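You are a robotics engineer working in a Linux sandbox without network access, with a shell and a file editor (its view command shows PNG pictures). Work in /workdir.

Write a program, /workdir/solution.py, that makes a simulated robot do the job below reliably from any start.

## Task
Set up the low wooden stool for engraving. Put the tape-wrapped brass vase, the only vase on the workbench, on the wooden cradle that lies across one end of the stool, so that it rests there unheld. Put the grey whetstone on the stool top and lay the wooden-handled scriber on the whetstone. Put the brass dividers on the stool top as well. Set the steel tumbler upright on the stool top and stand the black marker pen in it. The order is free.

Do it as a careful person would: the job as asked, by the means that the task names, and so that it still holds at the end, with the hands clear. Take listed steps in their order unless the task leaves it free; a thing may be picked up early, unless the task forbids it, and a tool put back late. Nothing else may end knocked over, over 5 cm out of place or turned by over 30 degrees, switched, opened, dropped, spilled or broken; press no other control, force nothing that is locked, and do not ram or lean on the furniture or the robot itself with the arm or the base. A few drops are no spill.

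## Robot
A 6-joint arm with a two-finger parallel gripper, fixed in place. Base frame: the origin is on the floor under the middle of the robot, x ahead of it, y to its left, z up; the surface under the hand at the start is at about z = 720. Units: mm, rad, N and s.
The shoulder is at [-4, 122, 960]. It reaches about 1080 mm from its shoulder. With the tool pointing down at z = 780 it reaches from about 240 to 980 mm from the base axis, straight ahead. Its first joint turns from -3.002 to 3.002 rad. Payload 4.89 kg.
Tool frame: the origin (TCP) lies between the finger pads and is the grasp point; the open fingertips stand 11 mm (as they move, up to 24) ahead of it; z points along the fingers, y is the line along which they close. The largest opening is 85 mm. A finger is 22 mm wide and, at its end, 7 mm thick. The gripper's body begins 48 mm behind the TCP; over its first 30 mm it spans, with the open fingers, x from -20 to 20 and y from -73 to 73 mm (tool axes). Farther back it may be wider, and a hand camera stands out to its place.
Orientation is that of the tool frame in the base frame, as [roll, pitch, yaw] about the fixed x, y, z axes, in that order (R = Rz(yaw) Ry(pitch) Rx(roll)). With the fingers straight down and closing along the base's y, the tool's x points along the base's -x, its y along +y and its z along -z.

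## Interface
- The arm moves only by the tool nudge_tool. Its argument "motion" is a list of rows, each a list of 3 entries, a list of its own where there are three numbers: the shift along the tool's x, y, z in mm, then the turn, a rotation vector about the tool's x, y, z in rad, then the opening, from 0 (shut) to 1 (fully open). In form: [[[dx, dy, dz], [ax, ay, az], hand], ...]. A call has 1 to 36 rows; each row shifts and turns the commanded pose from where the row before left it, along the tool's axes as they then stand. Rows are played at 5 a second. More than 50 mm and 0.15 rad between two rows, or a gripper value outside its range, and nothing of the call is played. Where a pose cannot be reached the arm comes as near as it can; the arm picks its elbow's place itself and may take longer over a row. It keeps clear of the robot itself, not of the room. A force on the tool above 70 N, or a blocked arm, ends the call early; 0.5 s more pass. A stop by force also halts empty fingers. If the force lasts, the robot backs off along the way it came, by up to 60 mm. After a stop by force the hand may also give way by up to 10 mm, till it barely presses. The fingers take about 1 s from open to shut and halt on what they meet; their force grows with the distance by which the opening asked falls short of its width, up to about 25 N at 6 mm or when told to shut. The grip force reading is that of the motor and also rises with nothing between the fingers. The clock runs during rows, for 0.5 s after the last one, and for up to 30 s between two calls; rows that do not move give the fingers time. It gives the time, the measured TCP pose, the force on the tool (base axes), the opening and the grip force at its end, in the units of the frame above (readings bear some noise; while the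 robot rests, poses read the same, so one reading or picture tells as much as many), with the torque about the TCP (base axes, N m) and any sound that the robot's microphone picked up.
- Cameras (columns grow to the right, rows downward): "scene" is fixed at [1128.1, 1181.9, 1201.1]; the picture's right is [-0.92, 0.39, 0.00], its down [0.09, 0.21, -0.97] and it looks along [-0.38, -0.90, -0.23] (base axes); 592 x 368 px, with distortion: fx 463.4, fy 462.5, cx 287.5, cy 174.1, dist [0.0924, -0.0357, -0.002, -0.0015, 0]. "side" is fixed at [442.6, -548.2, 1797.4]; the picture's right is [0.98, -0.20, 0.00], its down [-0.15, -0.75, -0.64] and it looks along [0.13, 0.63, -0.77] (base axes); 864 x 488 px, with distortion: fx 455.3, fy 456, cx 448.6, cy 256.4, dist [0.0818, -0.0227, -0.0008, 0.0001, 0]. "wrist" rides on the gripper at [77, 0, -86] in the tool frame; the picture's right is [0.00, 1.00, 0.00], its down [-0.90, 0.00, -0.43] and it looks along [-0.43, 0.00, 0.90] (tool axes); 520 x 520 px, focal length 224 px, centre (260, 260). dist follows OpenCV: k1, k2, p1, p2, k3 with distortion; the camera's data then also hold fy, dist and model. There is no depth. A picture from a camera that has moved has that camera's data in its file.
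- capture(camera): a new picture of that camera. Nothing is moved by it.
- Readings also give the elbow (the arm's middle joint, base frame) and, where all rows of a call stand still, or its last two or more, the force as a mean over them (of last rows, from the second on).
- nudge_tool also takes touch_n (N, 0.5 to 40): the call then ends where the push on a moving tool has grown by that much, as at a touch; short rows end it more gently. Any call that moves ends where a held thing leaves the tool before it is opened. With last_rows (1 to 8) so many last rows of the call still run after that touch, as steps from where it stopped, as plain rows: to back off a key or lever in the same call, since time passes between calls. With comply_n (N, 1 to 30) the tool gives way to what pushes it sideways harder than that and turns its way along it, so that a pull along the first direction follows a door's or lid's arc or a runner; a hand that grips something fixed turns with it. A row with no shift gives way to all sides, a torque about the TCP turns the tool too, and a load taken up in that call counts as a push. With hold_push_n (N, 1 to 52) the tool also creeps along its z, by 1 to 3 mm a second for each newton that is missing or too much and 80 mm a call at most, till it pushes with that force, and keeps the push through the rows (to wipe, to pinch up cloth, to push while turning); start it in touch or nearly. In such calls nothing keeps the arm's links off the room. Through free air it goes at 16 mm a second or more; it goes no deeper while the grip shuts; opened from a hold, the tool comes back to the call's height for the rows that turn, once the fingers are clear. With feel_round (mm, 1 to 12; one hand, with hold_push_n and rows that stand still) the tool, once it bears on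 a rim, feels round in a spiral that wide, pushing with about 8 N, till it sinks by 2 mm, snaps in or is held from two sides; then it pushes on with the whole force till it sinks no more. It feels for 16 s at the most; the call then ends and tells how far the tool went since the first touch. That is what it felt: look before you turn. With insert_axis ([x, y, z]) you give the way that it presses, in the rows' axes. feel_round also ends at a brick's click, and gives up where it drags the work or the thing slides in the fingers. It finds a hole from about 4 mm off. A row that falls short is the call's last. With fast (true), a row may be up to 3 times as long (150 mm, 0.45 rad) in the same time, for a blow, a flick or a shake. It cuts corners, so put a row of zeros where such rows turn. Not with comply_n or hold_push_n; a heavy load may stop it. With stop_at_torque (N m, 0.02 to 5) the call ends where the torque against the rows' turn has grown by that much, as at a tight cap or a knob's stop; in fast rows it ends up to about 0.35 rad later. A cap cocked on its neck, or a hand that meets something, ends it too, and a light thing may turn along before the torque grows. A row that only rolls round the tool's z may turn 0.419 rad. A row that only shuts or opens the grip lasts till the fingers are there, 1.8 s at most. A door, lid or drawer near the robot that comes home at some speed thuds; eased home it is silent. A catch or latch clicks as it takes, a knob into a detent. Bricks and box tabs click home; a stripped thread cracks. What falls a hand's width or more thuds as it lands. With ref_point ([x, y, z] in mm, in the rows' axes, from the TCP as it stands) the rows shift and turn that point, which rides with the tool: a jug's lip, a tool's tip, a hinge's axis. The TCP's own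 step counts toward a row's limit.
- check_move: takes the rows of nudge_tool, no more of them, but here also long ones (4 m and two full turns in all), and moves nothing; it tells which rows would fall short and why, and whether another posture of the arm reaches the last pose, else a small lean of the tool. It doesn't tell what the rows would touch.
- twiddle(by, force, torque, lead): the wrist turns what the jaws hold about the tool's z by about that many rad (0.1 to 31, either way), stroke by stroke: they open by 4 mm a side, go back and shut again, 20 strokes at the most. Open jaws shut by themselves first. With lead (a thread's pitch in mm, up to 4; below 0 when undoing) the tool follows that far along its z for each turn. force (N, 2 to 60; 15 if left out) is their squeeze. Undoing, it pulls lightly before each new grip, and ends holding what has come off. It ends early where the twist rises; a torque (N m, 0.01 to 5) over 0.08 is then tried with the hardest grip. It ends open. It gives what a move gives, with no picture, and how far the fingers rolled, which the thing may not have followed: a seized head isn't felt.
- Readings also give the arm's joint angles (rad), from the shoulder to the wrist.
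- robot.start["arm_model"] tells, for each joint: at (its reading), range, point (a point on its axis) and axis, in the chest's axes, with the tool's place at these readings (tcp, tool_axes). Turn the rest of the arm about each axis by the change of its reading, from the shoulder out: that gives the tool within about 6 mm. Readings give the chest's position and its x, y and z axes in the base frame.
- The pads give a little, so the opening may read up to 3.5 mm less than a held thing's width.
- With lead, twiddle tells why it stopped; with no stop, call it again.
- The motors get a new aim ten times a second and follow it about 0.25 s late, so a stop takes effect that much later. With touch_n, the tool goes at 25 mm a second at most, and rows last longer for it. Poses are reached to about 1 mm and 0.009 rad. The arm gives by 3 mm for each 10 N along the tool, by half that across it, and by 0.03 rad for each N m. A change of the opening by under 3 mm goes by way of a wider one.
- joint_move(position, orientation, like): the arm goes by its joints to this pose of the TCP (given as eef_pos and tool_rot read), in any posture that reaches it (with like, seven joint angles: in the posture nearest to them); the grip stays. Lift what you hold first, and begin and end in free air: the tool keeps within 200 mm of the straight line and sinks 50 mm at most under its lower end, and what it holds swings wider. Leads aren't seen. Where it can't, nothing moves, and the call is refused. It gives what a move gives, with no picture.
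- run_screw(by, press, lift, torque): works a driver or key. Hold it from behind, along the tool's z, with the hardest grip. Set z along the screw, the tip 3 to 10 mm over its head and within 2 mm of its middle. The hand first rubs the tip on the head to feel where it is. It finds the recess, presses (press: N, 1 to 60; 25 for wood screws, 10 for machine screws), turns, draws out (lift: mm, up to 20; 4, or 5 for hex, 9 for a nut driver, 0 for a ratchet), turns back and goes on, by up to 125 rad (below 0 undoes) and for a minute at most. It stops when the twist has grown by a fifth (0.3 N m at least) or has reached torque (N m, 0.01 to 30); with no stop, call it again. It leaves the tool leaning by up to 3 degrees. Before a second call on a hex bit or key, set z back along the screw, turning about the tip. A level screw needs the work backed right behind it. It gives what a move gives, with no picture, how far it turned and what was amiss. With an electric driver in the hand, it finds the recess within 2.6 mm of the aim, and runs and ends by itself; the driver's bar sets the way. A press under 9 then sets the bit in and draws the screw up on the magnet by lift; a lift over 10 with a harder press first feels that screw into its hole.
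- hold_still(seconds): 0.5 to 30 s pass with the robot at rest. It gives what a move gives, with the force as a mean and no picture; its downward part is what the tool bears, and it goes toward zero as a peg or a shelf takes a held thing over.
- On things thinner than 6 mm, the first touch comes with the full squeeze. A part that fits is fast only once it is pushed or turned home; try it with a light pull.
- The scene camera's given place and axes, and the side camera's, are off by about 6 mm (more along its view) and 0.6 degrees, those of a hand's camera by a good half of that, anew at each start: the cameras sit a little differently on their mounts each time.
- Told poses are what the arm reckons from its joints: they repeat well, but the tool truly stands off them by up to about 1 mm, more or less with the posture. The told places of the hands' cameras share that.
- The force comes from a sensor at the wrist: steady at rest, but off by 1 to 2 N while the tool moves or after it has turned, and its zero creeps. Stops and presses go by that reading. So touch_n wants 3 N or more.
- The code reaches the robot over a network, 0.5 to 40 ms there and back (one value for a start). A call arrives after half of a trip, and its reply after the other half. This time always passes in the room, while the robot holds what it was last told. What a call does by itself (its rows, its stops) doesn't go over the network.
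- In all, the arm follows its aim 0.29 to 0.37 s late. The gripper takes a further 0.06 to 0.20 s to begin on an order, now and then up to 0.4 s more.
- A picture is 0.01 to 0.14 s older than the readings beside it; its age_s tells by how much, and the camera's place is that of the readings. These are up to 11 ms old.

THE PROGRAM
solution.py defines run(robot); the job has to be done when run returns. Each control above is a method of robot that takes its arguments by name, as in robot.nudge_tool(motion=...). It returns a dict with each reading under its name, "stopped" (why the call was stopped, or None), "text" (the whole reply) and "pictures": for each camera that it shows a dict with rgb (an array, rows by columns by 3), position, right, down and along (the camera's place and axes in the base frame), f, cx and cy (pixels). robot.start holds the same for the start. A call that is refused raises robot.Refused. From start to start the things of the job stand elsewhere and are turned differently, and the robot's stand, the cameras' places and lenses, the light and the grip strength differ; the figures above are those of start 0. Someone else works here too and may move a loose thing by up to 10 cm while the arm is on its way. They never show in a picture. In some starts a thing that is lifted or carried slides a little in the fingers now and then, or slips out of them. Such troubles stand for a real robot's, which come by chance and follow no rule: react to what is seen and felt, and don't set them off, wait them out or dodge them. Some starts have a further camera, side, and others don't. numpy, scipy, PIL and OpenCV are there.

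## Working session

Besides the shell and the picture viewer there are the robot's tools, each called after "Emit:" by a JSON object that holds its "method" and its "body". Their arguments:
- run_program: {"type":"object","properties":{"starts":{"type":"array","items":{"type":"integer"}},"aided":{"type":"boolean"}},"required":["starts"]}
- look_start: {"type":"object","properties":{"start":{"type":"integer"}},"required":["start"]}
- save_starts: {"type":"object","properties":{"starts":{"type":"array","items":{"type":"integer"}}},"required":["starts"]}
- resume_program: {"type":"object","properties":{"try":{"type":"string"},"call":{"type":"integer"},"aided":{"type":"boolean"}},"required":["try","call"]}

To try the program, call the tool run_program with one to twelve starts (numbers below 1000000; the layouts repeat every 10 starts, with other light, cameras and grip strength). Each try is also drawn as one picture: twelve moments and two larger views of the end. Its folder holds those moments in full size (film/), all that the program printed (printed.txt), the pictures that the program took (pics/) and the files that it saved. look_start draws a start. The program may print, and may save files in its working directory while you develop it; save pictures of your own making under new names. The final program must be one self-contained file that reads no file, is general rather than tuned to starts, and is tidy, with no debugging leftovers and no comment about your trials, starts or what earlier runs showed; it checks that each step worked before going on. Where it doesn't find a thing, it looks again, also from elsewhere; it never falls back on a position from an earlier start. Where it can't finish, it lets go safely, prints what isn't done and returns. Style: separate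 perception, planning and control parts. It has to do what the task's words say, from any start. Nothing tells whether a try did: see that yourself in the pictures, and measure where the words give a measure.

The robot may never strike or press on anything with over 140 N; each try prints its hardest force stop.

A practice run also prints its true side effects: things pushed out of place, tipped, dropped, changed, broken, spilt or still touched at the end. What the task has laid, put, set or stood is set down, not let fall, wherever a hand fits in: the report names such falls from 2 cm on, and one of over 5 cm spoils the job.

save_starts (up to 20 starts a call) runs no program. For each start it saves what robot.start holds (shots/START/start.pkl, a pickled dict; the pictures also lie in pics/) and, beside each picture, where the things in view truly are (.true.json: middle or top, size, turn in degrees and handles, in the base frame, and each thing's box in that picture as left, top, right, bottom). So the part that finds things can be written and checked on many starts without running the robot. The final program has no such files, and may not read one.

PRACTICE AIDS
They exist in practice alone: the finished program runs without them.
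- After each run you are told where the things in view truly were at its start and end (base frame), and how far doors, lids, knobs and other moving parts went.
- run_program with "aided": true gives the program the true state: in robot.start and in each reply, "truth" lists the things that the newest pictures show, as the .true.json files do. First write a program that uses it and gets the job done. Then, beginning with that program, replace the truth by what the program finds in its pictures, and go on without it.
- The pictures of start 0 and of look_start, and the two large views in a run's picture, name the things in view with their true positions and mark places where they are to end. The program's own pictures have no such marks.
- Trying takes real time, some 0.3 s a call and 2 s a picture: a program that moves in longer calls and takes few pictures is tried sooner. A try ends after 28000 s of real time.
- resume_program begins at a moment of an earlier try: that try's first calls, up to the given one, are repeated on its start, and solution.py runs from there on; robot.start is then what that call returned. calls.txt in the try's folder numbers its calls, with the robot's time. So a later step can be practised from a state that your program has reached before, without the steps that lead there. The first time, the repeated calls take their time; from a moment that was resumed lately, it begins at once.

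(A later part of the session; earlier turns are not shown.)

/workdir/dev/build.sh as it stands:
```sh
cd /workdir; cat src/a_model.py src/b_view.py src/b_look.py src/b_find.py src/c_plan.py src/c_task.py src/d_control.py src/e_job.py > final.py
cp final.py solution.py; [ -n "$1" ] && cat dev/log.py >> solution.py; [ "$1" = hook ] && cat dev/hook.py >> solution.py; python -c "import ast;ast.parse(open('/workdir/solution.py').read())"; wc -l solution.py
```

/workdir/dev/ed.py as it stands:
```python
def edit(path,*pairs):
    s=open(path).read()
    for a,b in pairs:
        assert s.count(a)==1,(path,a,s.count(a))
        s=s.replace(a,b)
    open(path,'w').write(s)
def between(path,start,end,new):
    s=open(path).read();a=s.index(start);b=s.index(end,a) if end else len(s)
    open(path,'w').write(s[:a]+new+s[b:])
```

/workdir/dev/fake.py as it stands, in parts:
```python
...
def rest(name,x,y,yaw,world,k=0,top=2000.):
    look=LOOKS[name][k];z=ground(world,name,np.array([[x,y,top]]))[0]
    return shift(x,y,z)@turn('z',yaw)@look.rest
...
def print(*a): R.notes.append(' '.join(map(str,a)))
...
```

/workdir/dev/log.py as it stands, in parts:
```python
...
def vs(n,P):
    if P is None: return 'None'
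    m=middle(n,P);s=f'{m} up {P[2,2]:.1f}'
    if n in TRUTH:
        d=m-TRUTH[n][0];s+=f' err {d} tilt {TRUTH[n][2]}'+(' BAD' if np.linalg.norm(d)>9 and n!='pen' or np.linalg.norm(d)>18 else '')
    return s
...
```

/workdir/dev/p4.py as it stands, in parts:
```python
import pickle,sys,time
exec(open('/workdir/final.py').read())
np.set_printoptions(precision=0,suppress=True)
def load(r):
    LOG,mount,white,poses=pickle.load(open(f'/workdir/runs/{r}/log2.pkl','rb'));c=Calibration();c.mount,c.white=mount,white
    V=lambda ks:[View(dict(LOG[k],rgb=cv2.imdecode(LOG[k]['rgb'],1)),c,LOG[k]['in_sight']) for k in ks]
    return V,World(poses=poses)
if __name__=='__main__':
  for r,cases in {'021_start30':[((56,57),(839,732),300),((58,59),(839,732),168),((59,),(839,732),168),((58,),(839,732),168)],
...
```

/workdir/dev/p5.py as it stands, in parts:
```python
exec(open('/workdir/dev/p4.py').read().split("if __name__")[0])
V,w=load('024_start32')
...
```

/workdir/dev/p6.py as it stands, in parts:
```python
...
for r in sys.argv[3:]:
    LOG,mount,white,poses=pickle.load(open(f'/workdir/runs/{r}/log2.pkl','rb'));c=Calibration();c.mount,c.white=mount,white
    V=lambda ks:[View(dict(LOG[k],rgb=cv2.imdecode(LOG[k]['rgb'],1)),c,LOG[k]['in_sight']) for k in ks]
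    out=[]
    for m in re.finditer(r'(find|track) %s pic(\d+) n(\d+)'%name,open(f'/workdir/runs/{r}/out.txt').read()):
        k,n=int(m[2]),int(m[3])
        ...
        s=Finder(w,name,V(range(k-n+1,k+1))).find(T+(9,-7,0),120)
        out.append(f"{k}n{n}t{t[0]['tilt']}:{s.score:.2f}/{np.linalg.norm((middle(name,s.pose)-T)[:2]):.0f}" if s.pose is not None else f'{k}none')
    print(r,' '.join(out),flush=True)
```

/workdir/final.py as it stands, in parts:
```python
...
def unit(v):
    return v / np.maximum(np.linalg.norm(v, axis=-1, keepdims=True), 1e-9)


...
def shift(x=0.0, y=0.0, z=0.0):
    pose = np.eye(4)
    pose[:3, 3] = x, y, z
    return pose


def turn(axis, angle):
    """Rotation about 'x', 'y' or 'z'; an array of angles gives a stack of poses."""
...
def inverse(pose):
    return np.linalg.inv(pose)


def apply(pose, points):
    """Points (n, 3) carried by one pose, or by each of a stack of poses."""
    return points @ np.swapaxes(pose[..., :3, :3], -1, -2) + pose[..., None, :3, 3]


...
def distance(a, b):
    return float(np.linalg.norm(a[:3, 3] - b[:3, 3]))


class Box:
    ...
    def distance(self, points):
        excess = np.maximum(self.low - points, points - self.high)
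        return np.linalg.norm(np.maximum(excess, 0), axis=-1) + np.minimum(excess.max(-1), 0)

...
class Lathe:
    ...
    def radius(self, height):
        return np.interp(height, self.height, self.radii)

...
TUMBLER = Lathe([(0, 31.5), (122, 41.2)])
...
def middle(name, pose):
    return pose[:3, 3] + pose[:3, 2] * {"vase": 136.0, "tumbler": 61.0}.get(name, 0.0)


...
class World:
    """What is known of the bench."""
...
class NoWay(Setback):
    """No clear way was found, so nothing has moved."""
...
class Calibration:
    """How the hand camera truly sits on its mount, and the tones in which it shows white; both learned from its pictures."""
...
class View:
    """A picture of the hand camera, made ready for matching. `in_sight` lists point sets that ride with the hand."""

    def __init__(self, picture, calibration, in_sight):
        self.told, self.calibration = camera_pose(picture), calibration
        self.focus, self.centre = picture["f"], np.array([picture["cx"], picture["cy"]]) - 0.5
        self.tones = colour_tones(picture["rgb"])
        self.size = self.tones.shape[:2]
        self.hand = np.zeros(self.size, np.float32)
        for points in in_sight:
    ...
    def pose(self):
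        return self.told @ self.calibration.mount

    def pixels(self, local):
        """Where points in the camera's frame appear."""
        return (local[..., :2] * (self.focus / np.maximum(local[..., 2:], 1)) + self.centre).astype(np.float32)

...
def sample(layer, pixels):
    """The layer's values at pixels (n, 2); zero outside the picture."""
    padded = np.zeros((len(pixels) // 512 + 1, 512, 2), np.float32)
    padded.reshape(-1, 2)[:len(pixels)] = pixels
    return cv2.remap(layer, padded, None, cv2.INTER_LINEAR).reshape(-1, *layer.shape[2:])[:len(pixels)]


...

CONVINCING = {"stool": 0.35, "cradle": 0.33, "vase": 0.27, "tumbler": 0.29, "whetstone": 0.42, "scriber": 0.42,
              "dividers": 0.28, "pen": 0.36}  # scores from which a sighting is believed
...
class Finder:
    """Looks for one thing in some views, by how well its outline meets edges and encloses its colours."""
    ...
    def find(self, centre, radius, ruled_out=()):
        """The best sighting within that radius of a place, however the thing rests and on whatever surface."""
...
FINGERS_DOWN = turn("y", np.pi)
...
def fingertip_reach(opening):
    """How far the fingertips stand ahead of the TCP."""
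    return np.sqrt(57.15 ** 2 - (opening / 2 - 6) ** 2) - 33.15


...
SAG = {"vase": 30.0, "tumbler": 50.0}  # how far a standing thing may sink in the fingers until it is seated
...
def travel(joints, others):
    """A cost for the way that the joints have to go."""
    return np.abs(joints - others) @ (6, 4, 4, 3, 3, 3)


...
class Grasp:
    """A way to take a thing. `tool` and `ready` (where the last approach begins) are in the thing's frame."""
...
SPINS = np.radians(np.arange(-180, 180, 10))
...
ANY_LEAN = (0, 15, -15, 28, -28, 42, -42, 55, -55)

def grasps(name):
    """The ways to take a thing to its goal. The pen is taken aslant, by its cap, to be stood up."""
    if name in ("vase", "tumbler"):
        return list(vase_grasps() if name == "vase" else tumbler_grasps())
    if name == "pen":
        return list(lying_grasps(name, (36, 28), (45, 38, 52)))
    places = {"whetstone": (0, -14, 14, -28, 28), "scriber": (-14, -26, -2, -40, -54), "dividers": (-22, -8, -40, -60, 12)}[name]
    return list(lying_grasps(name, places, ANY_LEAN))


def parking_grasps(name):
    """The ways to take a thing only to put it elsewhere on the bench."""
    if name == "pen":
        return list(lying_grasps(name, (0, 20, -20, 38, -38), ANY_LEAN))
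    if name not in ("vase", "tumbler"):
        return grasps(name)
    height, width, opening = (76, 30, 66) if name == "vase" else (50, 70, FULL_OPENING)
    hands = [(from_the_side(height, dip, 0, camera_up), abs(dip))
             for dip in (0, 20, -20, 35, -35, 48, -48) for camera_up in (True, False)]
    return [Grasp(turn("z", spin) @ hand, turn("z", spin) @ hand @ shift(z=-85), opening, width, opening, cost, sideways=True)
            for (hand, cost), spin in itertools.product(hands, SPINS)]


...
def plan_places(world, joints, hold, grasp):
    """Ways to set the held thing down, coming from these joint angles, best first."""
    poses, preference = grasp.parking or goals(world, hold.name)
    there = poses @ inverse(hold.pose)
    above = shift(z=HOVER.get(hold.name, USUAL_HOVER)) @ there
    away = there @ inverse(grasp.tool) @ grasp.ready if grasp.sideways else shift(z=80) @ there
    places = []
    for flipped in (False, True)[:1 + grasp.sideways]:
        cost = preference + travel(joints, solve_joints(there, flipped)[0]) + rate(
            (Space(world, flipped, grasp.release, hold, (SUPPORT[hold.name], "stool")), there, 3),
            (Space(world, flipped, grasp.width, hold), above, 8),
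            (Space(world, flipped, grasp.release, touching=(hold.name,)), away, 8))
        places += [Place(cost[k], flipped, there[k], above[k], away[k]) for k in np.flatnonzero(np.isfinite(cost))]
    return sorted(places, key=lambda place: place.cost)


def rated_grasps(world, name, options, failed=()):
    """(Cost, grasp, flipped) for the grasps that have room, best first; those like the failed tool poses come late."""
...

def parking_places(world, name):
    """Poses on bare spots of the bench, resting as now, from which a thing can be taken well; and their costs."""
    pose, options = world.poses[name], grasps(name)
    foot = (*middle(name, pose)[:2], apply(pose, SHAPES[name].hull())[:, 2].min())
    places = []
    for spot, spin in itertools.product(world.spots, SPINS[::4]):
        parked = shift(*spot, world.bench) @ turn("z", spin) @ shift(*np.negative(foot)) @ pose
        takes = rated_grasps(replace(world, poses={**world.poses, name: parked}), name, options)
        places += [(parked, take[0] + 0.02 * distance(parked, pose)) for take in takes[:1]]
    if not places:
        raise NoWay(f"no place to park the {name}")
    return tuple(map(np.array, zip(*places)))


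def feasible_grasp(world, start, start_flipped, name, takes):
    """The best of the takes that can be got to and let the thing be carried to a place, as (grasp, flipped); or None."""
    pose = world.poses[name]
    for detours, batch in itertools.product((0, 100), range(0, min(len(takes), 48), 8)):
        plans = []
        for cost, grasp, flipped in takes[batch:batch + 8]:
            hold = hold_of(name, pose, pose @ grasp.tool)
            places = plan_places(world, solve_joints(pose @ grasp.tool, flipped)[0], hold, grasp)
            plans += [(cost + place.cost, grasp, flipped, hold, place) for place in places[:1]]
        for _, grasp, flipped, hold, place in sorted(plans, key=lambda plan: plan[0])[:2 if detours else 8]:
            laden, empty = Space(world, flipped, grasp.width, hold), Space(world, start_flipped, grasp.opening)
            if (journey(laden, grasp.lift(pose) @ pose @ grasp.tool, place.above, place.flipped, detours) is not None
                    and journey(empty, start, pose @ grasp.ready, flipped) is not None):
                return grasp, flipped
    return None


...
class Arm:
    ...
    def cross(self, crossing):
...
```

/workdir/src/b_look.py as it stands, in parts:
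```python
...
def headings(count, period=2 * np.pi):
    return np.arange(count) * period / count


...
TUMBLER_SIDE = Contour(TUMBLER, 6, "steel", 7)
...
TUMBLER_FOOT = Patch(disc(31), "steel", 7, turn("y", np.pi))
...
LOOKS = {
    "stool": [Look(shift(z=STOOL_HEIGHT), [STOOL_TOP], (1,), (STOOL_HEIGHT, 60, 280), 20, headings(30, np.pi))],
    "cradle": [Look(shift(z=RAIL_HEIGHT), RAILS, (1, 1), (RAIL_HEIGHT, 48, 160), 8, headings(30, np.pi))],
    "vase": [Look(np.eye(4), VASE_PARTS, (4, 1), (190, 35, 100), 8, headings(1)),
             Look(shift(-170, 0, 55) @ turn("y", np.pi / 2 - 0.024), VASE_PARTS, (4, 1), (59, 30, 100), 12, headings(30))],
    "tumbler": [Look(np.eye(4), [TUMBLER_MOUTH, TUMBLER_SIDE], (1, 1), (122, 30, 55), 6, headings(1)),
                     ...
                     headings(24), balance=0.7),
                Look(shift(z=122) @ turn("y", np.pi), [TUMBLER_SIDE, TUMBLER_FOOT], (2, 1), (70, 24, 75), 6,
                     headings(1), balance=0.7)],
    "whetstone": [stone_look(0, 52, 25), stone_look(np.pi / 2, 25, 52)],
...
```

View /tmp/m.png

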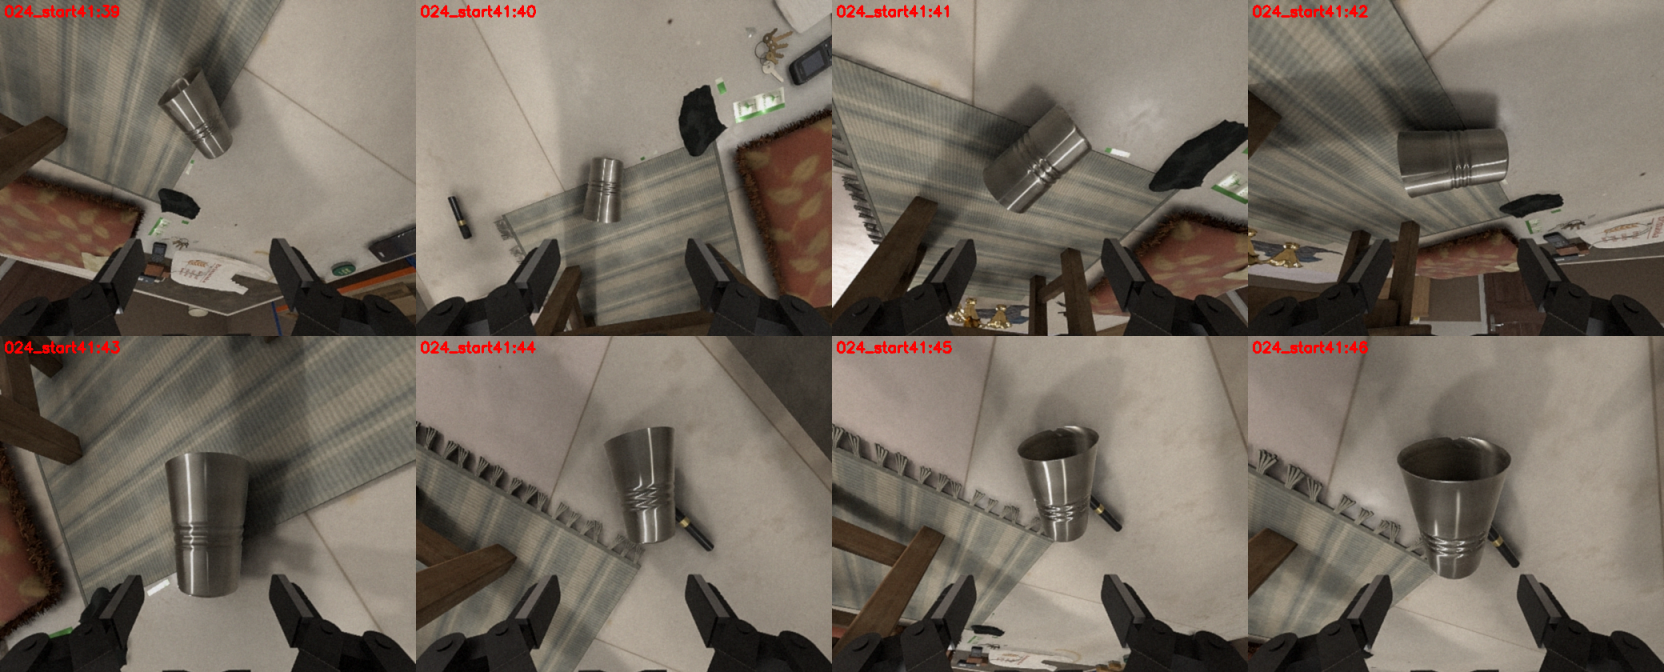

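```bash
cd /workdir && export OMP_NUM_THREADS=1 OPENBLAS_NUM_THREADS=1 && cat > dev/p7.py <<'EOF'
# false tumbler sightings in close view pairs
import pickle,sys,re,glob,time
exec(open('final.py').read())
np.set_printoptions(precision=0,suppress=True)
for r in sys.argv[1:]:
    LOG,mount,white,poses=pickle.load(open(f'/workdir/runs/{r}/log2.pkl','rb'));c=Calibration();c.mount,c.white=mount,white
    V=lambda ks:[View(dict(LOG[k],rgb=cv2.imdecode(LOG[k]['rgb'],1)),c,LOG[k]['in_sight']) for k in ks]
    out=[]
    for m in re.finditer(r'find (\w+) pic(\d+) n2 r\d+ score \S+ \[\s*(\S+)\s+(\S+)\s+([\d.]+)',open(f'/workdir/runs/{r}/out.txt').read()):
        k=int(m[2]);C=np.array([float(m[i]) for i in(3,4,5)])
        if m[1] in('vase','cradle') or C[2]>900: continue
        ro=[np.array(t['centre']) for j in(k-1,k) for t in LOG[j]['truth'] if 'tumbler' in t['name']]
        ro=[p+d for p in ro for d in ((0,0,0),(60,0,0),(-60,0,0),(0,60,0),(0,-60,0))]
        w=World(poses={a:poses[a] for a in('stool','cradle')});vs=V((k-1,k));res=[]
        for v in (vs,vs[1:]):
            s=Finder(w,'tumbler',v).find(C,300,ro);res.append(f"{s.score:.2f}"+(f"{middle('tumbler',s.pose)[:2]}u{s.pose[2,2]:.0f}" if s.score>.24 else ''))
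        out.append(f"{k}:"+'/'.join(res))
    print(r,' '.join(out),flush=True)
EOF
python dev/p7.py 024_start32 024_start40 024_start41 024_start42 019_start21 019_start23 019_start26 020_start7 > /tmp/a.txt & python dev/p7.py 024_start43 024_start44 021_start36 021_start39 021_start30 020_start8 019_start29 > /tmp/b.txt; wait; cat /tmp/a.txt /tmp/b.txt
```

```text
024_start32 19:0.25[106. 447.]u-1/0.26[108. 435.]u0 31:0.25[289.   1.]u0/0.29[576. 236.]u0 34:0.22/0.29[459. 469.]u0 36:0.27[664. 252.]u0/0.36[526. 259.]u0 42:0.12/0.17 45:0.20/0.13 47:0.13/0.12 50:0.18/0.19 52:0.18/0.18 54:0.13/0.13 56:0.17/0.16 58:0.16/0.16 60:0.17/0.18
024_start40 19:0.27[397. 269.]u-1/0.26[400. 274.]u0 31:0.25[553. 122.]u0/0.29[614.   9.]u0 34:0.29[ 205. -189.]u0/0.29[550. 157.]u0 40:0.21/0.13 46:0.24/0.25[646. 395.]u0
024_start41 19:0.17/0.25[661. 422.]u0 31:0.29[ 57. 218.]u0/0.31[ 64. 225.]u0 37:0.20/0.16 40:0.18/0.20 42:0.25[847. 263.]u0/0.31[921. 350.]u0 45:0.19/0.28[499. 229.]u0 51:0.20/0.19
024_start42 19:0.24[110. 444.]u-1/0.27[107. 428.]u0 31:0.26[490. 295.]u0/0.27[602. 219.]u0 37:0.14/0.15 43:0.22/0.30[435. 328.]u0
019_start21 19:0.20/0.25[486. 216.]u0 31:0.24/0.29[113. 269.]u0 37:0.16/0.15 43:0.18/0.20
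019_start23 19:0.23/0.28[159. 766.]u0 31:0.27[166.  49.]u0/0.30[167.  50.]u0 37:0.18/0.27[619. 379.]u0 43:0.20/0.18 46:0.21/0.23 48:0.33[124. 335.]u0/0.21
019_start26 19:0.21/0.27[ 592. -257.]u0 36:0.23/0.32[ 206. -610.]u0 42:0.21/0.24[719. 760.]u1 48:0.27[209. -44.]u0/0.34[547. -83.]u0
020_start7 19:0.22/0.23 31:0.32[529.  40.]u0/0.27[167. -22.]u0 37:0.18/0.15 44:0.20/0.18 50:0.19/0.20
024_start43 19:0.21/0.24 22:0.22/0.29[285. 468.]u-1 24:0.21/0.25[556. 601.]u0 39:0.30[145. 442.]u0/0.23 45:0.17/0.21 51:0.19/0.21
024_start44 19:0.19/0.31[209. 592.]u0 22:0.21/0.30[209. 580.]u0 24:0.26[222. 266.]u0/0.26[329. 559.]u1 36:0.31[203. -81.]u0/0.41[161. 195.]u0 42:0.19/0.23 48:0.24[613. 440.]u0/0.27[552. 428.]u0
021_start36 19:0.26[ 207. -111.]u0/0.22 22:0.21/0.25[437.  21.]u0 24:0.30[699.   5.]u0/0.33[ 559. -193.]u0 57:0.23/0.28[ 202. -572.]u0 60:0.18/0.18 62:0.20/0.26[ 571. -222.]u0 68:0.13/0.14 71:0.15/0.17 73:0.25[832. 151.]u0/0.28[970. 289.]u0 76:0.17/0.21 78:0.17/0.21 82:0.15/0.10 88:0.32[209. -72.]u0/0.30[546. -90.]u0 91:0.20/0.24[860.  62.]u0 104:0.20/0.24[162. 183.]u0 106:0.23/0.27[ 564. -186.]u0 108:0.19/0.21 121:0.17/0.23 123:0.18/0.26[180.   1.]u1 125:0.29[ 588. -240.]u-1/0.29[ 588. -255.]u0 127:0.23/0.23 140:0.17/0.24 142:0.20/0.23 144:0.29[ 587. -241.]u-1/0.29[ 588. -262.]u0 146:0.23/0.23 159:0.20/0.19 174:0.19/0.21 176:0.28[1235.  269.]u0/0.29[1234.  269.]u0 178:0.18/0.24[199.  26.]u0
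021_start39 19:0.22/0.22 22:0.26[775. 336.]u0/0.28[774. 337.]u0 24:0.24/0.23 41:0.21/0.23 44:0.26[719. 320.]u0/0.26[510. 163.]u0 46:0.24[554.  66.]u0/0.26[547. 108.]u0 52:0.23/0.18 59:0.21/0.21 62:0.20/0.23 64:0.32[542. 261.]u0/0.40[543. 252.]u0 67:0.22/0.21
021_start30 19:0.23/0.31[716. 274.]u0 43:0.27[548. 167.]u0/0.30[548. 159.]u0 54:0.23/0.21 57:0.27[878. 784.]u0/0.25[1148.  605.]u0 59:0.30[756. 584.]u0/0.39[758. 584.]u0 61:0.30[907. 800.]u0/0.32[875. 788.]u0 63:0.30[901. 799.]u0/0.35[905. 800.]u0 65:0.30[908. 800.]u0/0.33[876. 790.]u0 67:0.30[906. 799.]u0/0.35[908. 795.]u0
020_start8 19:0.30[590.  60.]u0/0.32[647.  93.]u0 31:0.22/0.25[196.  63.]u0 37:0.21/0.18 43:0.25[669. 502.]u1/0.28[533. 331.]u0
019_start29 19:0.25[480. 267.]u0/0.27[120. 279.]u0 31:0.20/0.22 38:0.21/0.17 45:0.19/0.19
```

```bash
cd /workdir && export OMP_NUM_THREADS=1 OPENBLAS_NUM_THREADS=1 && cat > dev/p8.py <<'EOF'
# profile of across-axis edges along a lying tumbler
exec(open('/workdir/dev/p4.py').read().split("if __name__")[0])
np.set_printoptions(precision=2,suppress=True,linewidth=200)
H=np.arange(20,80,2.);acc=[]
for r,ks,c in [('024_start41',(39,40),(721,478)),('024_start41',(41,42),(721,478)),('024_start41',(44,45),(377,383)),('024_start32',(44,45),(47,788)),('024_start32',(46,47),(47,788)),('021_start30',(56,57),(839,732)),('021_start36',(72,73),(863,368))]:
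    V,w=load(r);vs=V(ks);w=World(poses={a:w.poses[a] for a in('stool','cradle')})
    P=Finder(w,'tumbler',vs).find(np.array([*c,0.]),40).pose
    for v in vs:
        C=inverse(v.pose)@P;eye=inverse(C)[:3,3];a0=np.arctan2(eye[1],eye[0]);row=[]
        for h in H:
            a=a0+np.radians(np.linspace(-40,40,15));R=TUMBLER.radius(h)
            p=apply(C,np.c_[R*np.cos(a),R*np.sin(a),0*a+h]);t=np.c_[-np.sin(a),np.cos(a),0*a]@C[:3,:3].T
            n=unit(np.cross(p,t)[:,:2]);e=sample(v.edges[False],v.pixels(p))
            row.append((e[:,0]*(n[:,0]**2-n[:,1]**2)+e[:,1]*2*n[:,0]*n[:,1]).mean())
        acc.append(row)
print(H);print(np.mean(acc,0));print(np.std(acc,0))
EOF
python dev/p8.py
```

```text
[20. 22. 24. 26. 28. 30. 32. 34. 36. 38. 40. 42. 44. 46. 48. 50. 52. 54. 56. 58. 60. 62. 64. 66. 68. 70. 72. 74. 76. 78.]
[-0.32 -0.33 -0.34 -0.34 -0.34 -0.34 -0.34 -0.33 -0.3  -0.28 -0.23 -0.04 -0.01 -0.02 -0.03 -0.03  0.06  0.    0.04 -0.02  0.05  0.    0.01 -0.02 -0.04 -0.09 -0.21 -0.25 -0.25 -0.26]
[0.09 0.07 0.07 0.08 0.07 0.07 0.08 0.1  0.12 0.11 0.11 0.19 0.17 0.15 0.15 0.11 0.14 0.19 0.16 0.16 0.16 0.17 0.16 0.17 0.19 0.22 0.11 0.1  0.09 0.09]
```

```bash
cd /workdir && cat dev/fake.py
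```

```text
"""Kinematic dry runs on random layouts, with perfect perception, slips and moved things."""
import sys,time,traceback,builtins
exec(open(sys.argv[1]).read())
np.set_printoptions(precision=0,suppress=True,linewidth=200)
VERB=len(sys.argv)>4
def rest(name,x,y,yaw,world,k=0,top=2000.):
    look=LOOKS[name][k];z=ground(world,name,np.array([[x,y,top]]))[0]
    return shift(x,y,z)@turn('z',yaw)@look.rest
def free(world,name,P,m):
    h=apply(P,SHAPES[name].hull());sp=np.c_[h,np.zeros(len(h))][None]
    lv=h[:,2].min()
    oth=world.solids([n for n in world.poses if n!=name and not(n=='stool' and lv>900)])+world.clutter+STAND[:1]
    if lv>900 and not (np.abs(apply(inverse(world.poses['stool']),middle(name,P)[None])[0,:2])<np.array(STOOL_HALF)-15).all(): return False
    return gap_to(oth,sp)[0]>m
def layout(rng):
    w=World();a=rng.choice([0,0,0,0,0,0,np.pi/4,-np.pi/4]);F=turn('z',a)@shift(rng.choice([776,826]),rng.choice([-154,-54,46,146,196,246]) if not a else -np.sign(a)*rng.choice([154,54,204]),975)
    w.poses['stool']=F;w.poses['cradle']=F@shift(152,9,38)
    w.poses['scriber']=rest('scriber',*(F@shift(27,66))[:2,3],a+np.radians(-170),w)
    w.poses['pen']=rest('pen',*(F@shift(-407,277))[:2,3],a+np.pi,w)
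    for p in((-90,-400),(-10,-450),(70,-470)): w.clutter.append((Box((-60,60),(-60,60),(0,110)),F@shift(*p,-255)))
    for n,xr,yr in(('vase',(-520,-360),(-370,90)),('whetstone',(-530,-370),(20,400)),('dividers',(-560,-370),(-200,200)),('tumbler',(-380,-40),(370,680))):
        for _ in range(999):
            x,y=(F@shift(rng.uniform(*xr),rng.uniform(*yr)))[:2,3];P=rest(n,x,y,rng.uniform(-3.14,3.14),w)
            if free(w,n,P,45 if n!='vase' else 60) and 310<np.hypot(x,y)<1030: w.poses[n]=P;break
        else: return layout(rng)
    return w
class Fake:
    class Refused(Exception): pass
    def __init__(s,seed):
        s.rng=np.random.default_rng(seed);s.w=layout(s.rng);s.q=np.array([0.483,-0.15,1.407,1.257,1.571,0.483]);s.T=arm_frames(s.q)[-1]
        s.width=85.;s.held=None;s.want=None;s.t=0;s.notes=[];s.start=s.state()
        s.slip=s.rng.choice(['tumbler','tumbler','tumbler','pen','dividers','scriber','whetstone','vase','none']);s.slip_at=s.rng.integers(6,45)
        s.mover=s.rng.choice(['tumbler','pen','dividers','scriber','whetstone','vase','none'])
    def state(s,stopped=None):
        return {'eef_pos':s.T[:3,3].tolist(),'tool_rot':roll_pitch_yaw(s.T),'width':s.width,'joint angles':np.insert(s.q,2,0).tolist(),'stopped':stopped,'t':s.t}
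    def capture(s,camera):
        C=s.T@CAMERA_ON_TOOL;return {'pictures':{'wrist':{'position':C[:3,3],'C':C}}}
    def joint_move(s,position,orientation,like):
        s.q=np.delete(like,2);s.T=arm_frames(s.q)[-1];s.t+=3;return s.state()
    def scatter(s,n,c,r,k):
        for i in range(999):
            d=s.rng.normal(0,r+i/5,2);P=rest(n,c[0]+d[0],c[1]+d[1],s.rng.uniform(-3.14,3.14),s.w,k,ground(s.w,n,c[None])[0]+50)
            if free(s.w,n,P,3): s.w.poses[n]=P;return P
    def nudge_tool(s,motion,touch_n=None):
        assert 1<=len(motion)<=36
        for d,r,h in motion:
            assert np.linalg.norm(d)<=50 and np.linalg.norm(r)<=0.15,(d,r)
            T=s.T@twist(np.r_[d,r]);s.t+=0.2;q,ok=solve_joints(T,s.q[4]<0)
            if not ok: s.notes.append('UNREACH')
            if touch_n and T[2,3]<s.T[2,3]-0.3:
                if s.held:
                    n=s.held.name;P=T@s.held.pose;pts=apply(P,SHAPES[n].hull());lo=pts[pts[:,2].argmin()]
                    g=ground(s.w,n,middle(n,P)[None])[0]+(TUMBLER_FLOOR-2 if n=='pen' and abs(P[2,0])>.7 else 0)
                else:
                    pts=apply(T,finger_balls(s.width)[:,:3]);lo=pts[pts[:,2].argmin()]-4.5*UP;g=ground(s.w,'scriber',lo[None])[0] if s.want and s.want[1].grounded else 0
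                if lo[2]<g-1: return s.state('touch')
            s.T,s.q=T,q
            if h==0 and not s.held and s.width>0 and s.want:
                n,g=s.want;s.want=None
                if distance(s.w.poses[n]@g.tool,T)<16: s.held=hold_of(n,s.w.poses.pop(n),T);s.width=g.width;s.rows=0
                else: s.width=0
            elif h>0:
                s.width=85*h
                if s.held:
                    n=s.held.name;P=T@s.held.pose;s.held=None
                    if n=='pen' and abs(P[2,0])>.7: s.pen_in=True
                    else:
                        look=max(LOOKS[n],key=lambda l:l.rest[2,:3]@P[2,:3]);S=P@inverse(look.rest)
                        s.w.poses[n]=rest(n,S[0,3],S[1,3],heading(S),s.w,[l is look for l in LOOKS[n]].index(True),P[2,3])
                        if abs(s.w.poses[n][2,3]-P[2,3])>12: s.notes.append(f'FALL {n}')
            if s.held:
                s.rows+=1
                if s.slip==s.held.name and s.rows==s.slip_at:
                    n=s.slip;s.slip=None;c=middle(n,T@s.held.pose);s.held=None;s.width=0
                    k={'tumbler':s.rng.choice([0,0,1,1,1,1,1]),'vase':s.rng.choice([0,1]),'whetstone':s.rng.choice([0,0,0,1])}.get(n,0)
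                    P=s.scatter(n,c,60 if n in('tumbler','pen') else 25,k);s.notes.append(f'slip {n} k{k} at {middle(n,P)} h{np.degrees(heading(P@inverse(LOOKS[n][k].rest))):.0f}');return s.state('left the tool')
        return s.state()
class Finder:
    def __init__(s,world,name,views): s.name,s.views=name,views
    def seen(s):
        if s.name not in R.w.poses: return 0
        m=middle(s.name,R.w.poses[s.name]);n=0
        for p,_ in s.views:
            l=apply(inverse(p['C']),m[None])[0];line=np.linspace(m+15*UP,p['C'][:3,3],30)
            n+=bool(l[2]>0 and abs(l[0])<1.1*l[2] and -1.1*l[2]<l[1]<.7*l[2] and (s.name=='stool' or gap_to(R.w.solids([k for k in ('stool','vase','tumbler') if k!=s.name and s.name!='cradle']),np.c_[line,np.zeros(30)][None])[0]>0))
        return n
    def find(s,c,r,out=()):
        if s.seen() and np.hypot(*(middle(s.name,R.w.poses[s.name])-c)[:2])<r: return Sighting(.6,R.w.poses[s.name].copy())
        return Sighting()
    def track(s): return R.w.poses[s.name].copy() if s.seen() else None
Lookout.views=lambda s,shots:shots
other_brassware=lambda w,v:list(R.w.clutter)
_take=Job.take
def take(s,n,g): R.want=(n,g);return _take(s,n,g)
Job.take=take
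_pg=plan_grasp
def plan_grasp(w,a,f,n,failed):
    r=_pg(w,a,f,n,failed)
    if r[0].cost>50 and not r[0].parking: R.notes.append(f'{n} grasp cost {r[0].cost:.0f}')
    if R.mover==n:
        R.mover=None;old=R.w.poses[n]
        for _ in range(99):
            d=R.rng.uniform(40,100)*unit(R.rng.normal(size=2));P=shift(*d)@old
            if free(R.w,n,P,15) and ground(R.w,n,P[None,:3,3])==ground(R.w,n,old[None,:3,3]): R.w.poses[n]=P;R.notes.append(f'moved {n} {middle(n,P)}');break
    return r
def print(*a): R.notes.append(' '.join(map(str,a)))
if __name__=='__main__':
  for seed in (range(int(sys.argv[2]),int(sys.argv[3])) if ',' not in sys.argv[2] else map(int,sys.argv[2].strip(',').split(','))):
    R=Fake(seed);t=time.time()
    if VERB: builtins.print({n:(middle(n,p),round(np.degrees(heading(p)))) for n,p in R.w.poses.items()})
    try: run(R)
    except Exception: R.notes.append(traceback.format_exc()[-600:])
    N=[n for n,_ in itertools.groupby(R.notes)]
    builtins.print(seed,'OK ' if N[-1].startswith('The stool') else 'FAIL',f'{time.time()-t:.0f}s t{R.t:.0f}',' | '.join(N[:-1] if N[-1].startswith('The stool') else N),flush=True)
```

```bash
cd /workdir && export OMP_NUM_THREADS=1 OPENBLAS_NUM_THREADS=1 && cat > dev/e7.py <<'EOF'
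from ed import *
edit('src/b_look.py',("""[TUMBLER_SIDE, TUMBLER_FOOT], (2, 1), (70, 24, 75), 6,
                     headings(1), balance=0.7)]""","""[TUMBLER_SIDE, TUMBLER_FOOT], (1, 1), (70, 24, 75), 6,
                     headings(1), balance=0.5)]"""))
edit('src/b_find.py', ('"tumbler": 0.29,', '"tumbler": 0.28,'))
edit('src/c_task.py',
("""    if name not in ("vase", "tumbler"):
        return grasps(name)
    height,""","""    if name == "whetstone":
        return grasps(name) + list(edge_grasps())
    if name not in ("vase", "tumbler"):
        return grasps(name)
    height,"""),
("""def grasps(name):
""","""def edge_grasps():
    \"\"\"From above, by the upper part of a whetstone that stands on its long edge.\"\"\"
    for lean, flip in itertools.product(ANY_LEAN[:5], (0, np.pi)):
        tool = (turn("x", -np.pi / 2) @ shift(z=6) @ turn("y", np.radians(lean)) @ turn("z", flip) @ FINGERS_DOWN
                @ shift(z=-fingertip_reach(25)))
        yield Grasp(tool, tool @ shift(z=-65), 50, 25, 36, abs(lean), sideways=True)


def grasps(name):
"""),
("""    places = []
    for flipped in (False, True)[:1 + grasp.sideways]:
        cost = preference + travel(""","""    preference, places = preference + 80 * np.abs(there[:, 2, 1]), []
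    for flipped in (False, True)[:1 + grasp.sideways]:
        cost = preference + travel("""))
between('src/c_task.py','def parking_places(','def feasible_grasp(','''# From how a thing will rest to how it may be let go: round things turned about their axis, the whetstone also aslant.
LEEWAY = {"vase": turn("z", SPINS), "tumbler": turn("z", SPINS), "whetstone": [np.eye(4), shift(z=15) @ turn("x", np.pi / 4)]}


def parking_places(world, name):
    """Poses on bare spots of the bench from which a thing can be taken well, and their costs."""
    options, places = grasps(name), []
    for look, spot in itertools.product(LOOKS[name], world.spots):
        for spin in SPINS[::4][:len(look.turns)]:
            parked = shift(*spot, world.bench) @ turn("z", spin) @ look.rest
            for cost, _, _ in rated_grasps(replace(world, poses={**world.poses, name: parked}), name, options)[:1]:
                cost += 0.02 * distance(parked, world.poses[name])
                places += [(parked @ leeway, cost) for leeway in LEEWAY.get(name, [np.eye(4)])]
    if not places:
        raise NoWay(f"no place to park the {name}")
    return tuple(map(np.array, zip(*places)))


''')
edit('dev/fake.py',("s.rng.choice([0,0,1,1,1,1,1]),'vase':s.rng.choice([0,1]),'whetstone':s.rng.choice([0,0,0,1])","s.rng.choice([0,2,1,1,1,2,2]),'vase':s.rng.choice([0,1]),'whetstone':s.rng.choice([0,1,1,1])"),
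("look=max(LOOKS[n],key=lambda l:l.rest[2,:3]@P[2,:3]);S=P@inverse(look.rest)",
 """if n in SAG: k=0 if P[2,2]>.7 else 2 if P[2,2]<-.7 else 1;look=LOOKS[n][k];P=max((P@turn('z',a) for a in SPINS),key=lambda Q:look.rest[2,:3]@Q[2,:3])
                        else: look=LOOKS[n][0]
                        S=P@inverse(look.rest)"""),("if abs(s.w.poses[n][2,3]-P[2,3])>12","if abs(s.w.poses[n][2,3]-P[2,3])>16"))
EOF
PYTHONPATH=dev python dev/e7.py && bash dev/build.sh log && cp final.py /tmp/f0.py && (timeout 560 python dev/fake.py /tmp/f0.py 0 20 > /tmp/a.txt & timeout 560 python dev/fake.py /tmp/f0.py 20 40 > /tmp/b.txt; wait; cat /tmp/a.txt /tmp/b.txt | cut -c1-330)
```

```text
1796 solution.py
0 OK  46s t319 slip tumbler k2 at [204. 755. 781.] h-40 | tumbler: it slipped out of the fingers | tumbler: put down elsewhere, to be taken anew
1 OK  14s t245 moved scriber [832. 214. 981.]
2 OK  23s t286 moved vase [635. -12. 856.] | slip tumbler k1 at [501. 555. 756.] h138 | tumbler: it slipped out of the fingers | tumbler grasp cost 89 | pen: put down elsewhere, to be taken anew
3 OK  59s t316 moved vase [507. 172. 856.] | slip tumbler k2 at [ 45. 480. 781.] h-47 | tumbler: it slipped out of the fingers | tumbler: put down elsewhere, to be taken anew | pen: put down elsewhere, to be taken anew
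4 OK  13s t260 moved scriber [806. 344. 981.] | slip dividers k0 at [746. 193. 979.] h170 | dividers: it slipped out of the fingers
5 OK  23s t296 slip vase k1 at [ 408. -415.  778.] h134 | vase: it slipped out of the fingers | moved tumbler [594. 301. 781.] | pen: put down elsewhere, to be taken anew
6 OK  17s t280 moved vase [341. -13. 856.] | slip pen k0 at [700. 359. 728.] h55 | pen: it slipped out of the fingers | pen: put down elsewhere, to be taken anew
7 OK  12s t240 
8 OK  17s t266 moved dividers [ 427. -181.  724.] | pen: put down elsewhere, to be taken anew
9 OK  67s t291 slip tumbler k2 at [ 863.  278. 1036.] h-177 | tumbler: it slipped out of the fingers | tumbler: put down elsewhere, to be taken anew | moved pen [443. 562. 728.]
10 OK  64s t305 moved whetstone [ 98. 463. 732.] | slip tumbler k1 at [502. 656. 756.] h54 | tumbler: it slipped out of the fingers | tumbler: put down elsewhere, to be taken anew | pen: put down elsewhere, to be taken anew
11 OK  16s t268 slip dividers k0 at [679.  76. 724.] h33 | dividers: it slipped out of the fingers
12 OK  18s t244 moved pen [287. 528. 728.]
13 OK  19s t282 slip vase k1 at [ 398. -349.  778.] h18 | vase: it slipped out of the fingers | moved pen [674. -22. 728.]
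14 OK  13s t259 moved pen [472. 354. 728.] | slip pen k0 at [405. 353. 728.] h152 | pen: it slipped out of the fingers
15 OK  15s t282 slip vase k1 at [ 270. -349.  778.] h-12 | vase: it slipped out of the fingers | moved pen [659. 143. 728.]
16 OK  16s t267 moved tumbler [613. 707. 781.] | slip pen k0 at [381. 591. 728.] h-84 | pen: it slipped out of the fingers
17 OK  19s t279 moved vase [ 452. -394.  856.] | slip tumbler k1 at [746. 275. 756.] h-150 | tumbler: it slipped out of the fingers | pen: put down elsewhere, to be taken anew
18 OK  29s t292 slip whetstone k1 at [ 492. -173.  746.] h-133 | whetstone: it slipped out of the fingers | whetstone: put down elsewhere, to be taken anew | moved tumbler [995.  23. 781.]
19 OK  15s t248 
20 OK  19s t253 moved vase [ 302. -247.  856.] | slip dividers k0 at [ 410. -174.  724.] h116 | dividers: it slipped out of the fingers
21 OK  15s t241 moved scriber [777.  37. 981.]
22 OK  23s t295 slip tumbler k1 at [ 28. 752. 756.] h141 | tumbler: it slipped out of the fingers | moved pen [ 93. 365. 728.] | pen: put down elsewhere, to be taken anew
23 OK  24s t302 moved whetstone [509. 133. 732.] | slip scriber k0 at [700. 168. 726.] h-1 | scriber: it slipped out of the fingers | scriber grasp cost 53
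24 OK  22s t247 moved whetstone [320. 617. 732.] | slip pen k0 at [329. 472. 728.] h35 | pen: it slipped out of the fingers
25 OK  41s t328 moved whetstone [205. 629. 732.] | slip tumbler k2 at [544. 738. 781.] h51 | tumbler: it slipped out of the fingers | tumbler: put down elsewhere, to be taken anew
26 OK  38s t303 moved whetstone [150. 245. 732.] | slip tumbler k2 at [258. 714. 781.] h34 | tumbler: it slipped out of the fingers | tumbler: put down elsewhere, to be taken anew
27 OK  40s t320 moved tumbler [470. 544. 781.] | slip tumbler k2 at [474. 592. 781.] h128 | tumbler: it slipped out of the fingers | tumbler: put down elsewhere, to be taken anew | pen: put down elsewhere, to be taken anew
28 OK  29s t306 slip vase k0 at [ 464. -400.  856.] h166 | vase: it slipped out of the fingers | moved scriber [782. -65. 981.] | pen: put down elsewhere, to be taken anew
29 OK  17s t257 slip dividers k0 at [ 466. -477.  979.] h167 | dividers: it slipped out of the fingers | moved tumbler [906. -90. 781.]
30 OK  23s t258 slip pen k0 at [311. 539. 728.] h-74 | pen: it slipped out of the fingers
31 OK  50s t296 moved dividers [419. 104. 724.] | slip tumbler k2 at [497. 432. 781.] h178 | tumbler: it slipped out of the fingers | tumbler: put down elsewhere, to be taken anew
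32 OK  18s t296 slip scriber k0 at [ 711. -254.  726.] h-68 | scriber: it slipped out of the fingers | moved pen [625. 121. 728.]
33 OK  17s t255 moved vase [ 230. -445.  856.] | slip scriber k0 at [ 577. -395.  981.] h69 | scriber: it slipped out of the fingers
34 OK  23s t303 slip vase k1 at [ 588.  -86. 1033.] h53 | vase: it slipped out of the fingers | moved tumbler [467. 359. 781.] | pen: put down elsewhere, to be taken anew
35 OK  13s t259 slip dividers k0 at [622. 104. 979.] h-140 | dividers: it slipped out of the fingers
36 OK  25s t267 moved dividers [433.   7. 724.] | slip pen k0 at [550. 286. 728.] h-161 | pen: it slipped out of the fingers
37 OK  18s t257 slip scriber k0 at [754. 231. 981.] h104 | scriber: it slipped out of the fingers | moved tumbler [476. 543. 781.]
38 OK  23s t288 slip tumbler k1 at [607. 418. 756.] h-17 | tumbler: it slipped out of the fingers | moved pen [334. 146. 728.] | pen: put down elsewhere, to be taken anew
39 OK  17s t272 moved vase [ 135. -431.  856.] | slip dividers k0 at [ 620. -487.  979.] h-170 | dividers: it slipped out of the fingers
```

```bash
cd /workdir && awk '{print}' runs/024_start32/calls.txt | sed -n '150,172p' | cut -c1-170
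```

```text
150 357.8 s capture
151 363.3 s nudge_tool
152 363.3 s capture
153 368.3 s nudge_tool
154 370.1 s nudge_tool
155 372.0 s nudge_tool
156 376.7 s nudge_tool
157 379.7 s nudge_tool
158 381.2 s nudge_tool
159 384.8 s nudge_tool
160 384.8 s capture
161 387.1 s nudge_tool
162 387.1 s capture
163 392.6 s nudge_tool
164 392.6 s capture
165 394.9 s nudge_tool
166 395.0 s capture
167 405.2 s nudge_tool
168 407.0 s nudge_tool
169 407.1 s capture
170 411.4 s nudge_tool
171 411.4 s capture
172 422.0 s nudge_tool
```

Emit:
{"method": "resume_program", "body": {"try": "024_start32", "call": 163, "aided": true}}

```text
start 32: the program ran to its end; ended at 1259 s after 264 calls; force stops 0; side effects: tumbler tipped; picture: runs/025_start32/film.png
truly, at the start (base frame, mm): tape-wrapped brass vase middle [377.0, 13.0, 856.0], turned 61.0 degrees; wooden vase cradle middle [807.0, 606.0, 994.0], turned 135.0 degrees; whetstone middle [110.0, 445.0, 732.0], turned 95.0 degrees; stool top top [646.0, 428.0, 975.0], turned 135.0 degrees; engraving scriber middle [666.0, 541.0, 980.0], turned -125.0 degrees; brass dividers middle [413.0, 232.0, 726.0], turned 100.0 degrees; steel tumbler middle [80.0, 709.0, 781.0], turned 118.0 degrees; marker pen middle [209.0, 383.0, 728.0], turned -135.0 degrees
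truly, at the end (base frame, mm): tape-wrapped brass vase middle [795.0, 599.0, 1149.0], turned -74.0 degrees; wooden vase cradle middle [807.0, 606.0, 994.0], turned 135.0 degrees; whetstone middle [561.0, 416.0, 987.0], turned 135.0 degrees; stool top top [646.0, 428.0, 975.0], turned 135.0 degrees; engraving scriber middle [561.0, 414.0, 1005.0], turned -135.0 degrees; brass dividers middle [684.0, 368.0, 979.0], turned 45.0 degrees; steel tumbler middle [-689.0, 554.0, 37.0], turned 11.0 degrees; marker pen middle [221.0, 390.0, 728.0], turned -170.0 degrees; dividers leg middle [662.0, 340.0, 979.0], turned to -0.0 degrees (shut 0.0, open 70.0); grey cord middle [836.0, 494.0, 993.0]; low work stool middle [696.0, 478.0, 853.0], turned 135.0 degrees; sliding cradle bar middle [829.0, 624.0, 994.0], slid to 0.0 (shut 0.0, open 35.0)
truly, parts that move: dividers leg turns from 0 (shut) to 70 (open) degrees: 0 at the start, 0 to 0 on the way, -0 at the end; sliding cradle bar slides from 0 (shut) to 35 (open) mm: -0 at the start, -0 to -0 on the way, 0 at the end; kitchen scale tare button slides from 0 (shut) to 2 (open) mm: -0 at the start, -0 to -0 on the way, -0 at the end
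tumbler: put down elsewhere, to be taken anew
tumbler: the tumbler was not found
tumbler: the tumbler was not found
tumbler: the tumbler was not found
tumbler: the tumbler was not found
tumbler: a move fell short
Not done: the tumbler is not on the stool; the pen is not in the tumbler
```

```bash
cd /workdir && cut -c1-200 runs/025_start32/out.txt | head -60
```

```text
    find stool pic10 n11 r1050 score 0.57 [690. 475. 975.] up 1.0 err [-2.7  0.3  0. ] tilt None 2s
    find cradle pic10 n11 r230 score 0.42 [ 790.2  589.7 1013. ] up 1.0 err [-3.4 -0.   0. ] tilt 0 7s
    find vase pic10 n11 r1050 score 0.33 [ 793.4  597.8 1149. ] up 1.0 err [-1.6 -1.2  0. ] tilt 0 19s
    find tumbler pic10 n11 r1050 score 0.38 [ 52.6 623.4 781. ] up -1.0 err [-3.4 -2.6  0. ] tilt 180 31s
    find whetstone pic10 n11 r1050 score 0.69 [559.8 414.8 987.5] up 1.0 err [-1.2 -1.2  0.5] tilt 0 9s
    find scriber pic10 n11 r1050 score 0.53 [ 561.4  414.9 1006. ] up 1.0 err [0.4 0.9 1. ] tilt 2 13s
    find dividers pic10 n11 r1050 score 0.55 [683.3 368.2 979. ] up 1.0 err [-0.7  0.2  0. ] tilt 0 21s
    find pen pic10 n11 r1050 score 0.59 [210.  377.9 732.5] up 1.0 err [ 1.  -5.1  4.5] tilt 89 12s
== vase try 1 t419 real 651
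    go 0 [ 713.9  524.9 1196.1] z [ 0.4  0.4 -0.8]  t452 26s
    find cradle pic12 n2 r210 score 0.42 [ 790.3  591.4 1013. ] up 1.0 err [-3.3  1.7  0. ] tilt 0 2s
    find vase pic14 n2 r231 score 0.49 [ 793.4  598.2 1149. ] up 1.0 err [-1.6 -0.8  0. ] tilt 0 4s
== whetstone try 1 t461 real 698
    find whetstone pic16 n2 r168 score 0.72 [560.1 415.5 987.5] up 1.0 err [-0.9 -0.5  0.5] tilt 0 1s
== scriber try 1 t472 real 710
    find scriber pic18 n2 r168 score 0.55 [ 561.2  414.3 1006. ] up 1.0 err [0.2 0.3 1. ] tilt 2 1s
== dividers try 1 t478 real 720
    find dividers pic20 n2 r168 score 0.61 [683.3 368.  979. ] up 1.0 err [-0.7  0.   0. ] tilt 0 1s
== tumbler try 1 t485 real 732
    find tumbler pic22 n2 r168 score 0.41 [ 52.8 624.1 783.5] up -1.0 err [-3.2 -1.9  2.5] tilt 180 1s
    go 0 [ 53.8 537.7 795.4] z [0. 1. 0.] flip t513 18s
    track tumbler pic23 n1 near 0.30 far 0.30 [ 54.8 622.2 781. ] up -1.0 err [-1.2 -3.8  0. ] tilt 180
    grasp cost 0 open 85.0 z [0. 1. 0.] q [ 1.1  0.7  2.5  1.6 -1.1 -0. ] 28s
    feel False off [-0.7  0.3 -1.4] F [0.0, -0.1, -0.3] w 85.3
    grip 0 -> 68.8 at [ 52.2 624.2 793.3]
    go 0 [203.8 385.8 824.6] z [ 0.  -0.1 -1. ] flip t532 13s
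    feel False off [0.5 0.4 0.9] F [0.0, 0.6, -0.9] w 68.8
    feel True off [ 0.4  0.1 28.2] F [-0.2, -0.1, -1.0] w 68.8
    grip 85.0 -> 85.0 at [204.9 386.3 771.5]
>>> tumbler: put down elsewhere, to be taken anew
== tumbler try 2 t541 real 809
    go 0 [221.3 438.5 896.2] z [-0.  -0.2 -1. ]  t551 14s
      !! truth moved tumbler [ 56. 626. 781.] [-689.  554.   37.] tilt 86
      !! truth moved pen [209. 383. 728.] [221. 390. 728.] tilt 89
    find tumbler pic25 n2 r168 score 0.16 [306.4 419.7 786. ] up 1.0 err [ 995.4 -134.3  749. ] tilt 86 BAD 1s
    find tumbler pic25 n1 r168 score 0.25 [326.2 454.5 761.2] up 0.1 err [1015.2  -99.5  724.2] tilt 86 BAD 1s
    find tumbler pic36 n11 r1050 score 0.27 [-439.   709.   756.2] up 0.1 err [250.  155.  719.2] tilt 86 BAD 21s
    go 0 [-381.   709.4 1009.2] z [-0.2 -0.  -1. ]  t613 21s
    find tumbler pic38 n2 r325 score 0.27 [-208.4  466.7  761.2] up 0.1 err [480.6 -87.3 724.2] tilt 86 BAD 6s
    find tumbler pic38 n1 r245 score 0.21 [-329.5  577.9  781. ] up 1.0 err [359.5  23.9 744. ] tilt 86 BAD 3s
    find tumbler pic38 n11 r1050 score 0.22 [-342.2  611.8  756.2] up 0.1 err [346.8  57.8 719.2] tilt 86 BAD 21s
    go 0 [-336.7  606.4 1013.5] z [-0.1  0.  -1. ]  t650 23s
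    find tumbler pic40 n2 r325 score 0.26 [-98.9 366.8 761.2] up 0.1 err [ 590.1 -187.2  724.2] tilt 86 BAD 7s
    find tumbler pic40 n1 r245 score 0.27 [-271.8  542.9  781. ] up 1.0 err [417.2 -11.1 744. ] tilt 86 BAD 4s
    find tumbler pic40 n11 r1050 score 0.18 [-283.1  559.4  756.2] up 0.1 err [405.9   5.4 719.2] tilt 86 BAD 32s
    go 0 [-312.8  610.1 1006.9] z [ 0.1 -0.2 -1. ]  t689 26s
    find tumbler pic42 n2 r325 score 0.17 [-110.1  367.6  756.2] up 0.1 err [ 578.9 -186.4  719.2] tilt 86 BAD 8s
    find tumbler pic42 n1 r245 score 0.15 [-319.2  530.1  781. ] up 1.0 err [369.8 -23.9 744. ] tilt 86 BAD 4s
>>> tumbler: the tumbler was not found
    feel False off [-0.1  0.2  0. ] F [-0.1, 0.1, 0.2] w 85.0
== tumbler try 3 t704 real 1077
    find tumbler pic44 n2 r168 score 0.15 [308.7 420.2 783.5] up 1.0 err [ 997.7 -133.8  746.5] tilt 86 BAD 2s
    find tumbler pic44 n1 r168 score 0.21 [334.7 441.9 756.2] up 0.1 err [1023.7 -112.1  719.2] tilt 86 BAD 1s
    find tumbler pic55 n11 r1050 score 0.19 [ 645.5  306.  1041. ] up 1.0 err [1334.5 -248.  1004. ] tilt 86 BAD 25s
    go 0 [ 637.6  306.  1299.7] z [ 0.1 -0.  -1. ]  t769 21s
    find tumbler pic57 n2 r325 score 0.24 [537.4 274.  761.2] up 0.1 err [1226.4 -280.   724.2] tilt 86 BAD 10s
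    find tumbler pic57 n1 r245 score 0.27 [516.  292.2 761.2] up 0.1 err [1205.  -261.8  724.2] tilt 86 BAD 4s
    find tumbler pic57 n11 r1050 score 0.17 [ 594.6  386.  1011.2] up 0.1 err [1283.6 -168.   974.2] tilt 86 BAD 24s
    go 0 [ 548.9  423.6 1262.6] z [ 0.1 -0.1 -1. ]  t805 29s
    find tumbler pic59 n2 r325 score 0.24 [601.1 710.6 761.2] up 0.1 err [1290.1  156.6  724.2] tilt 86 BAD 10s
```

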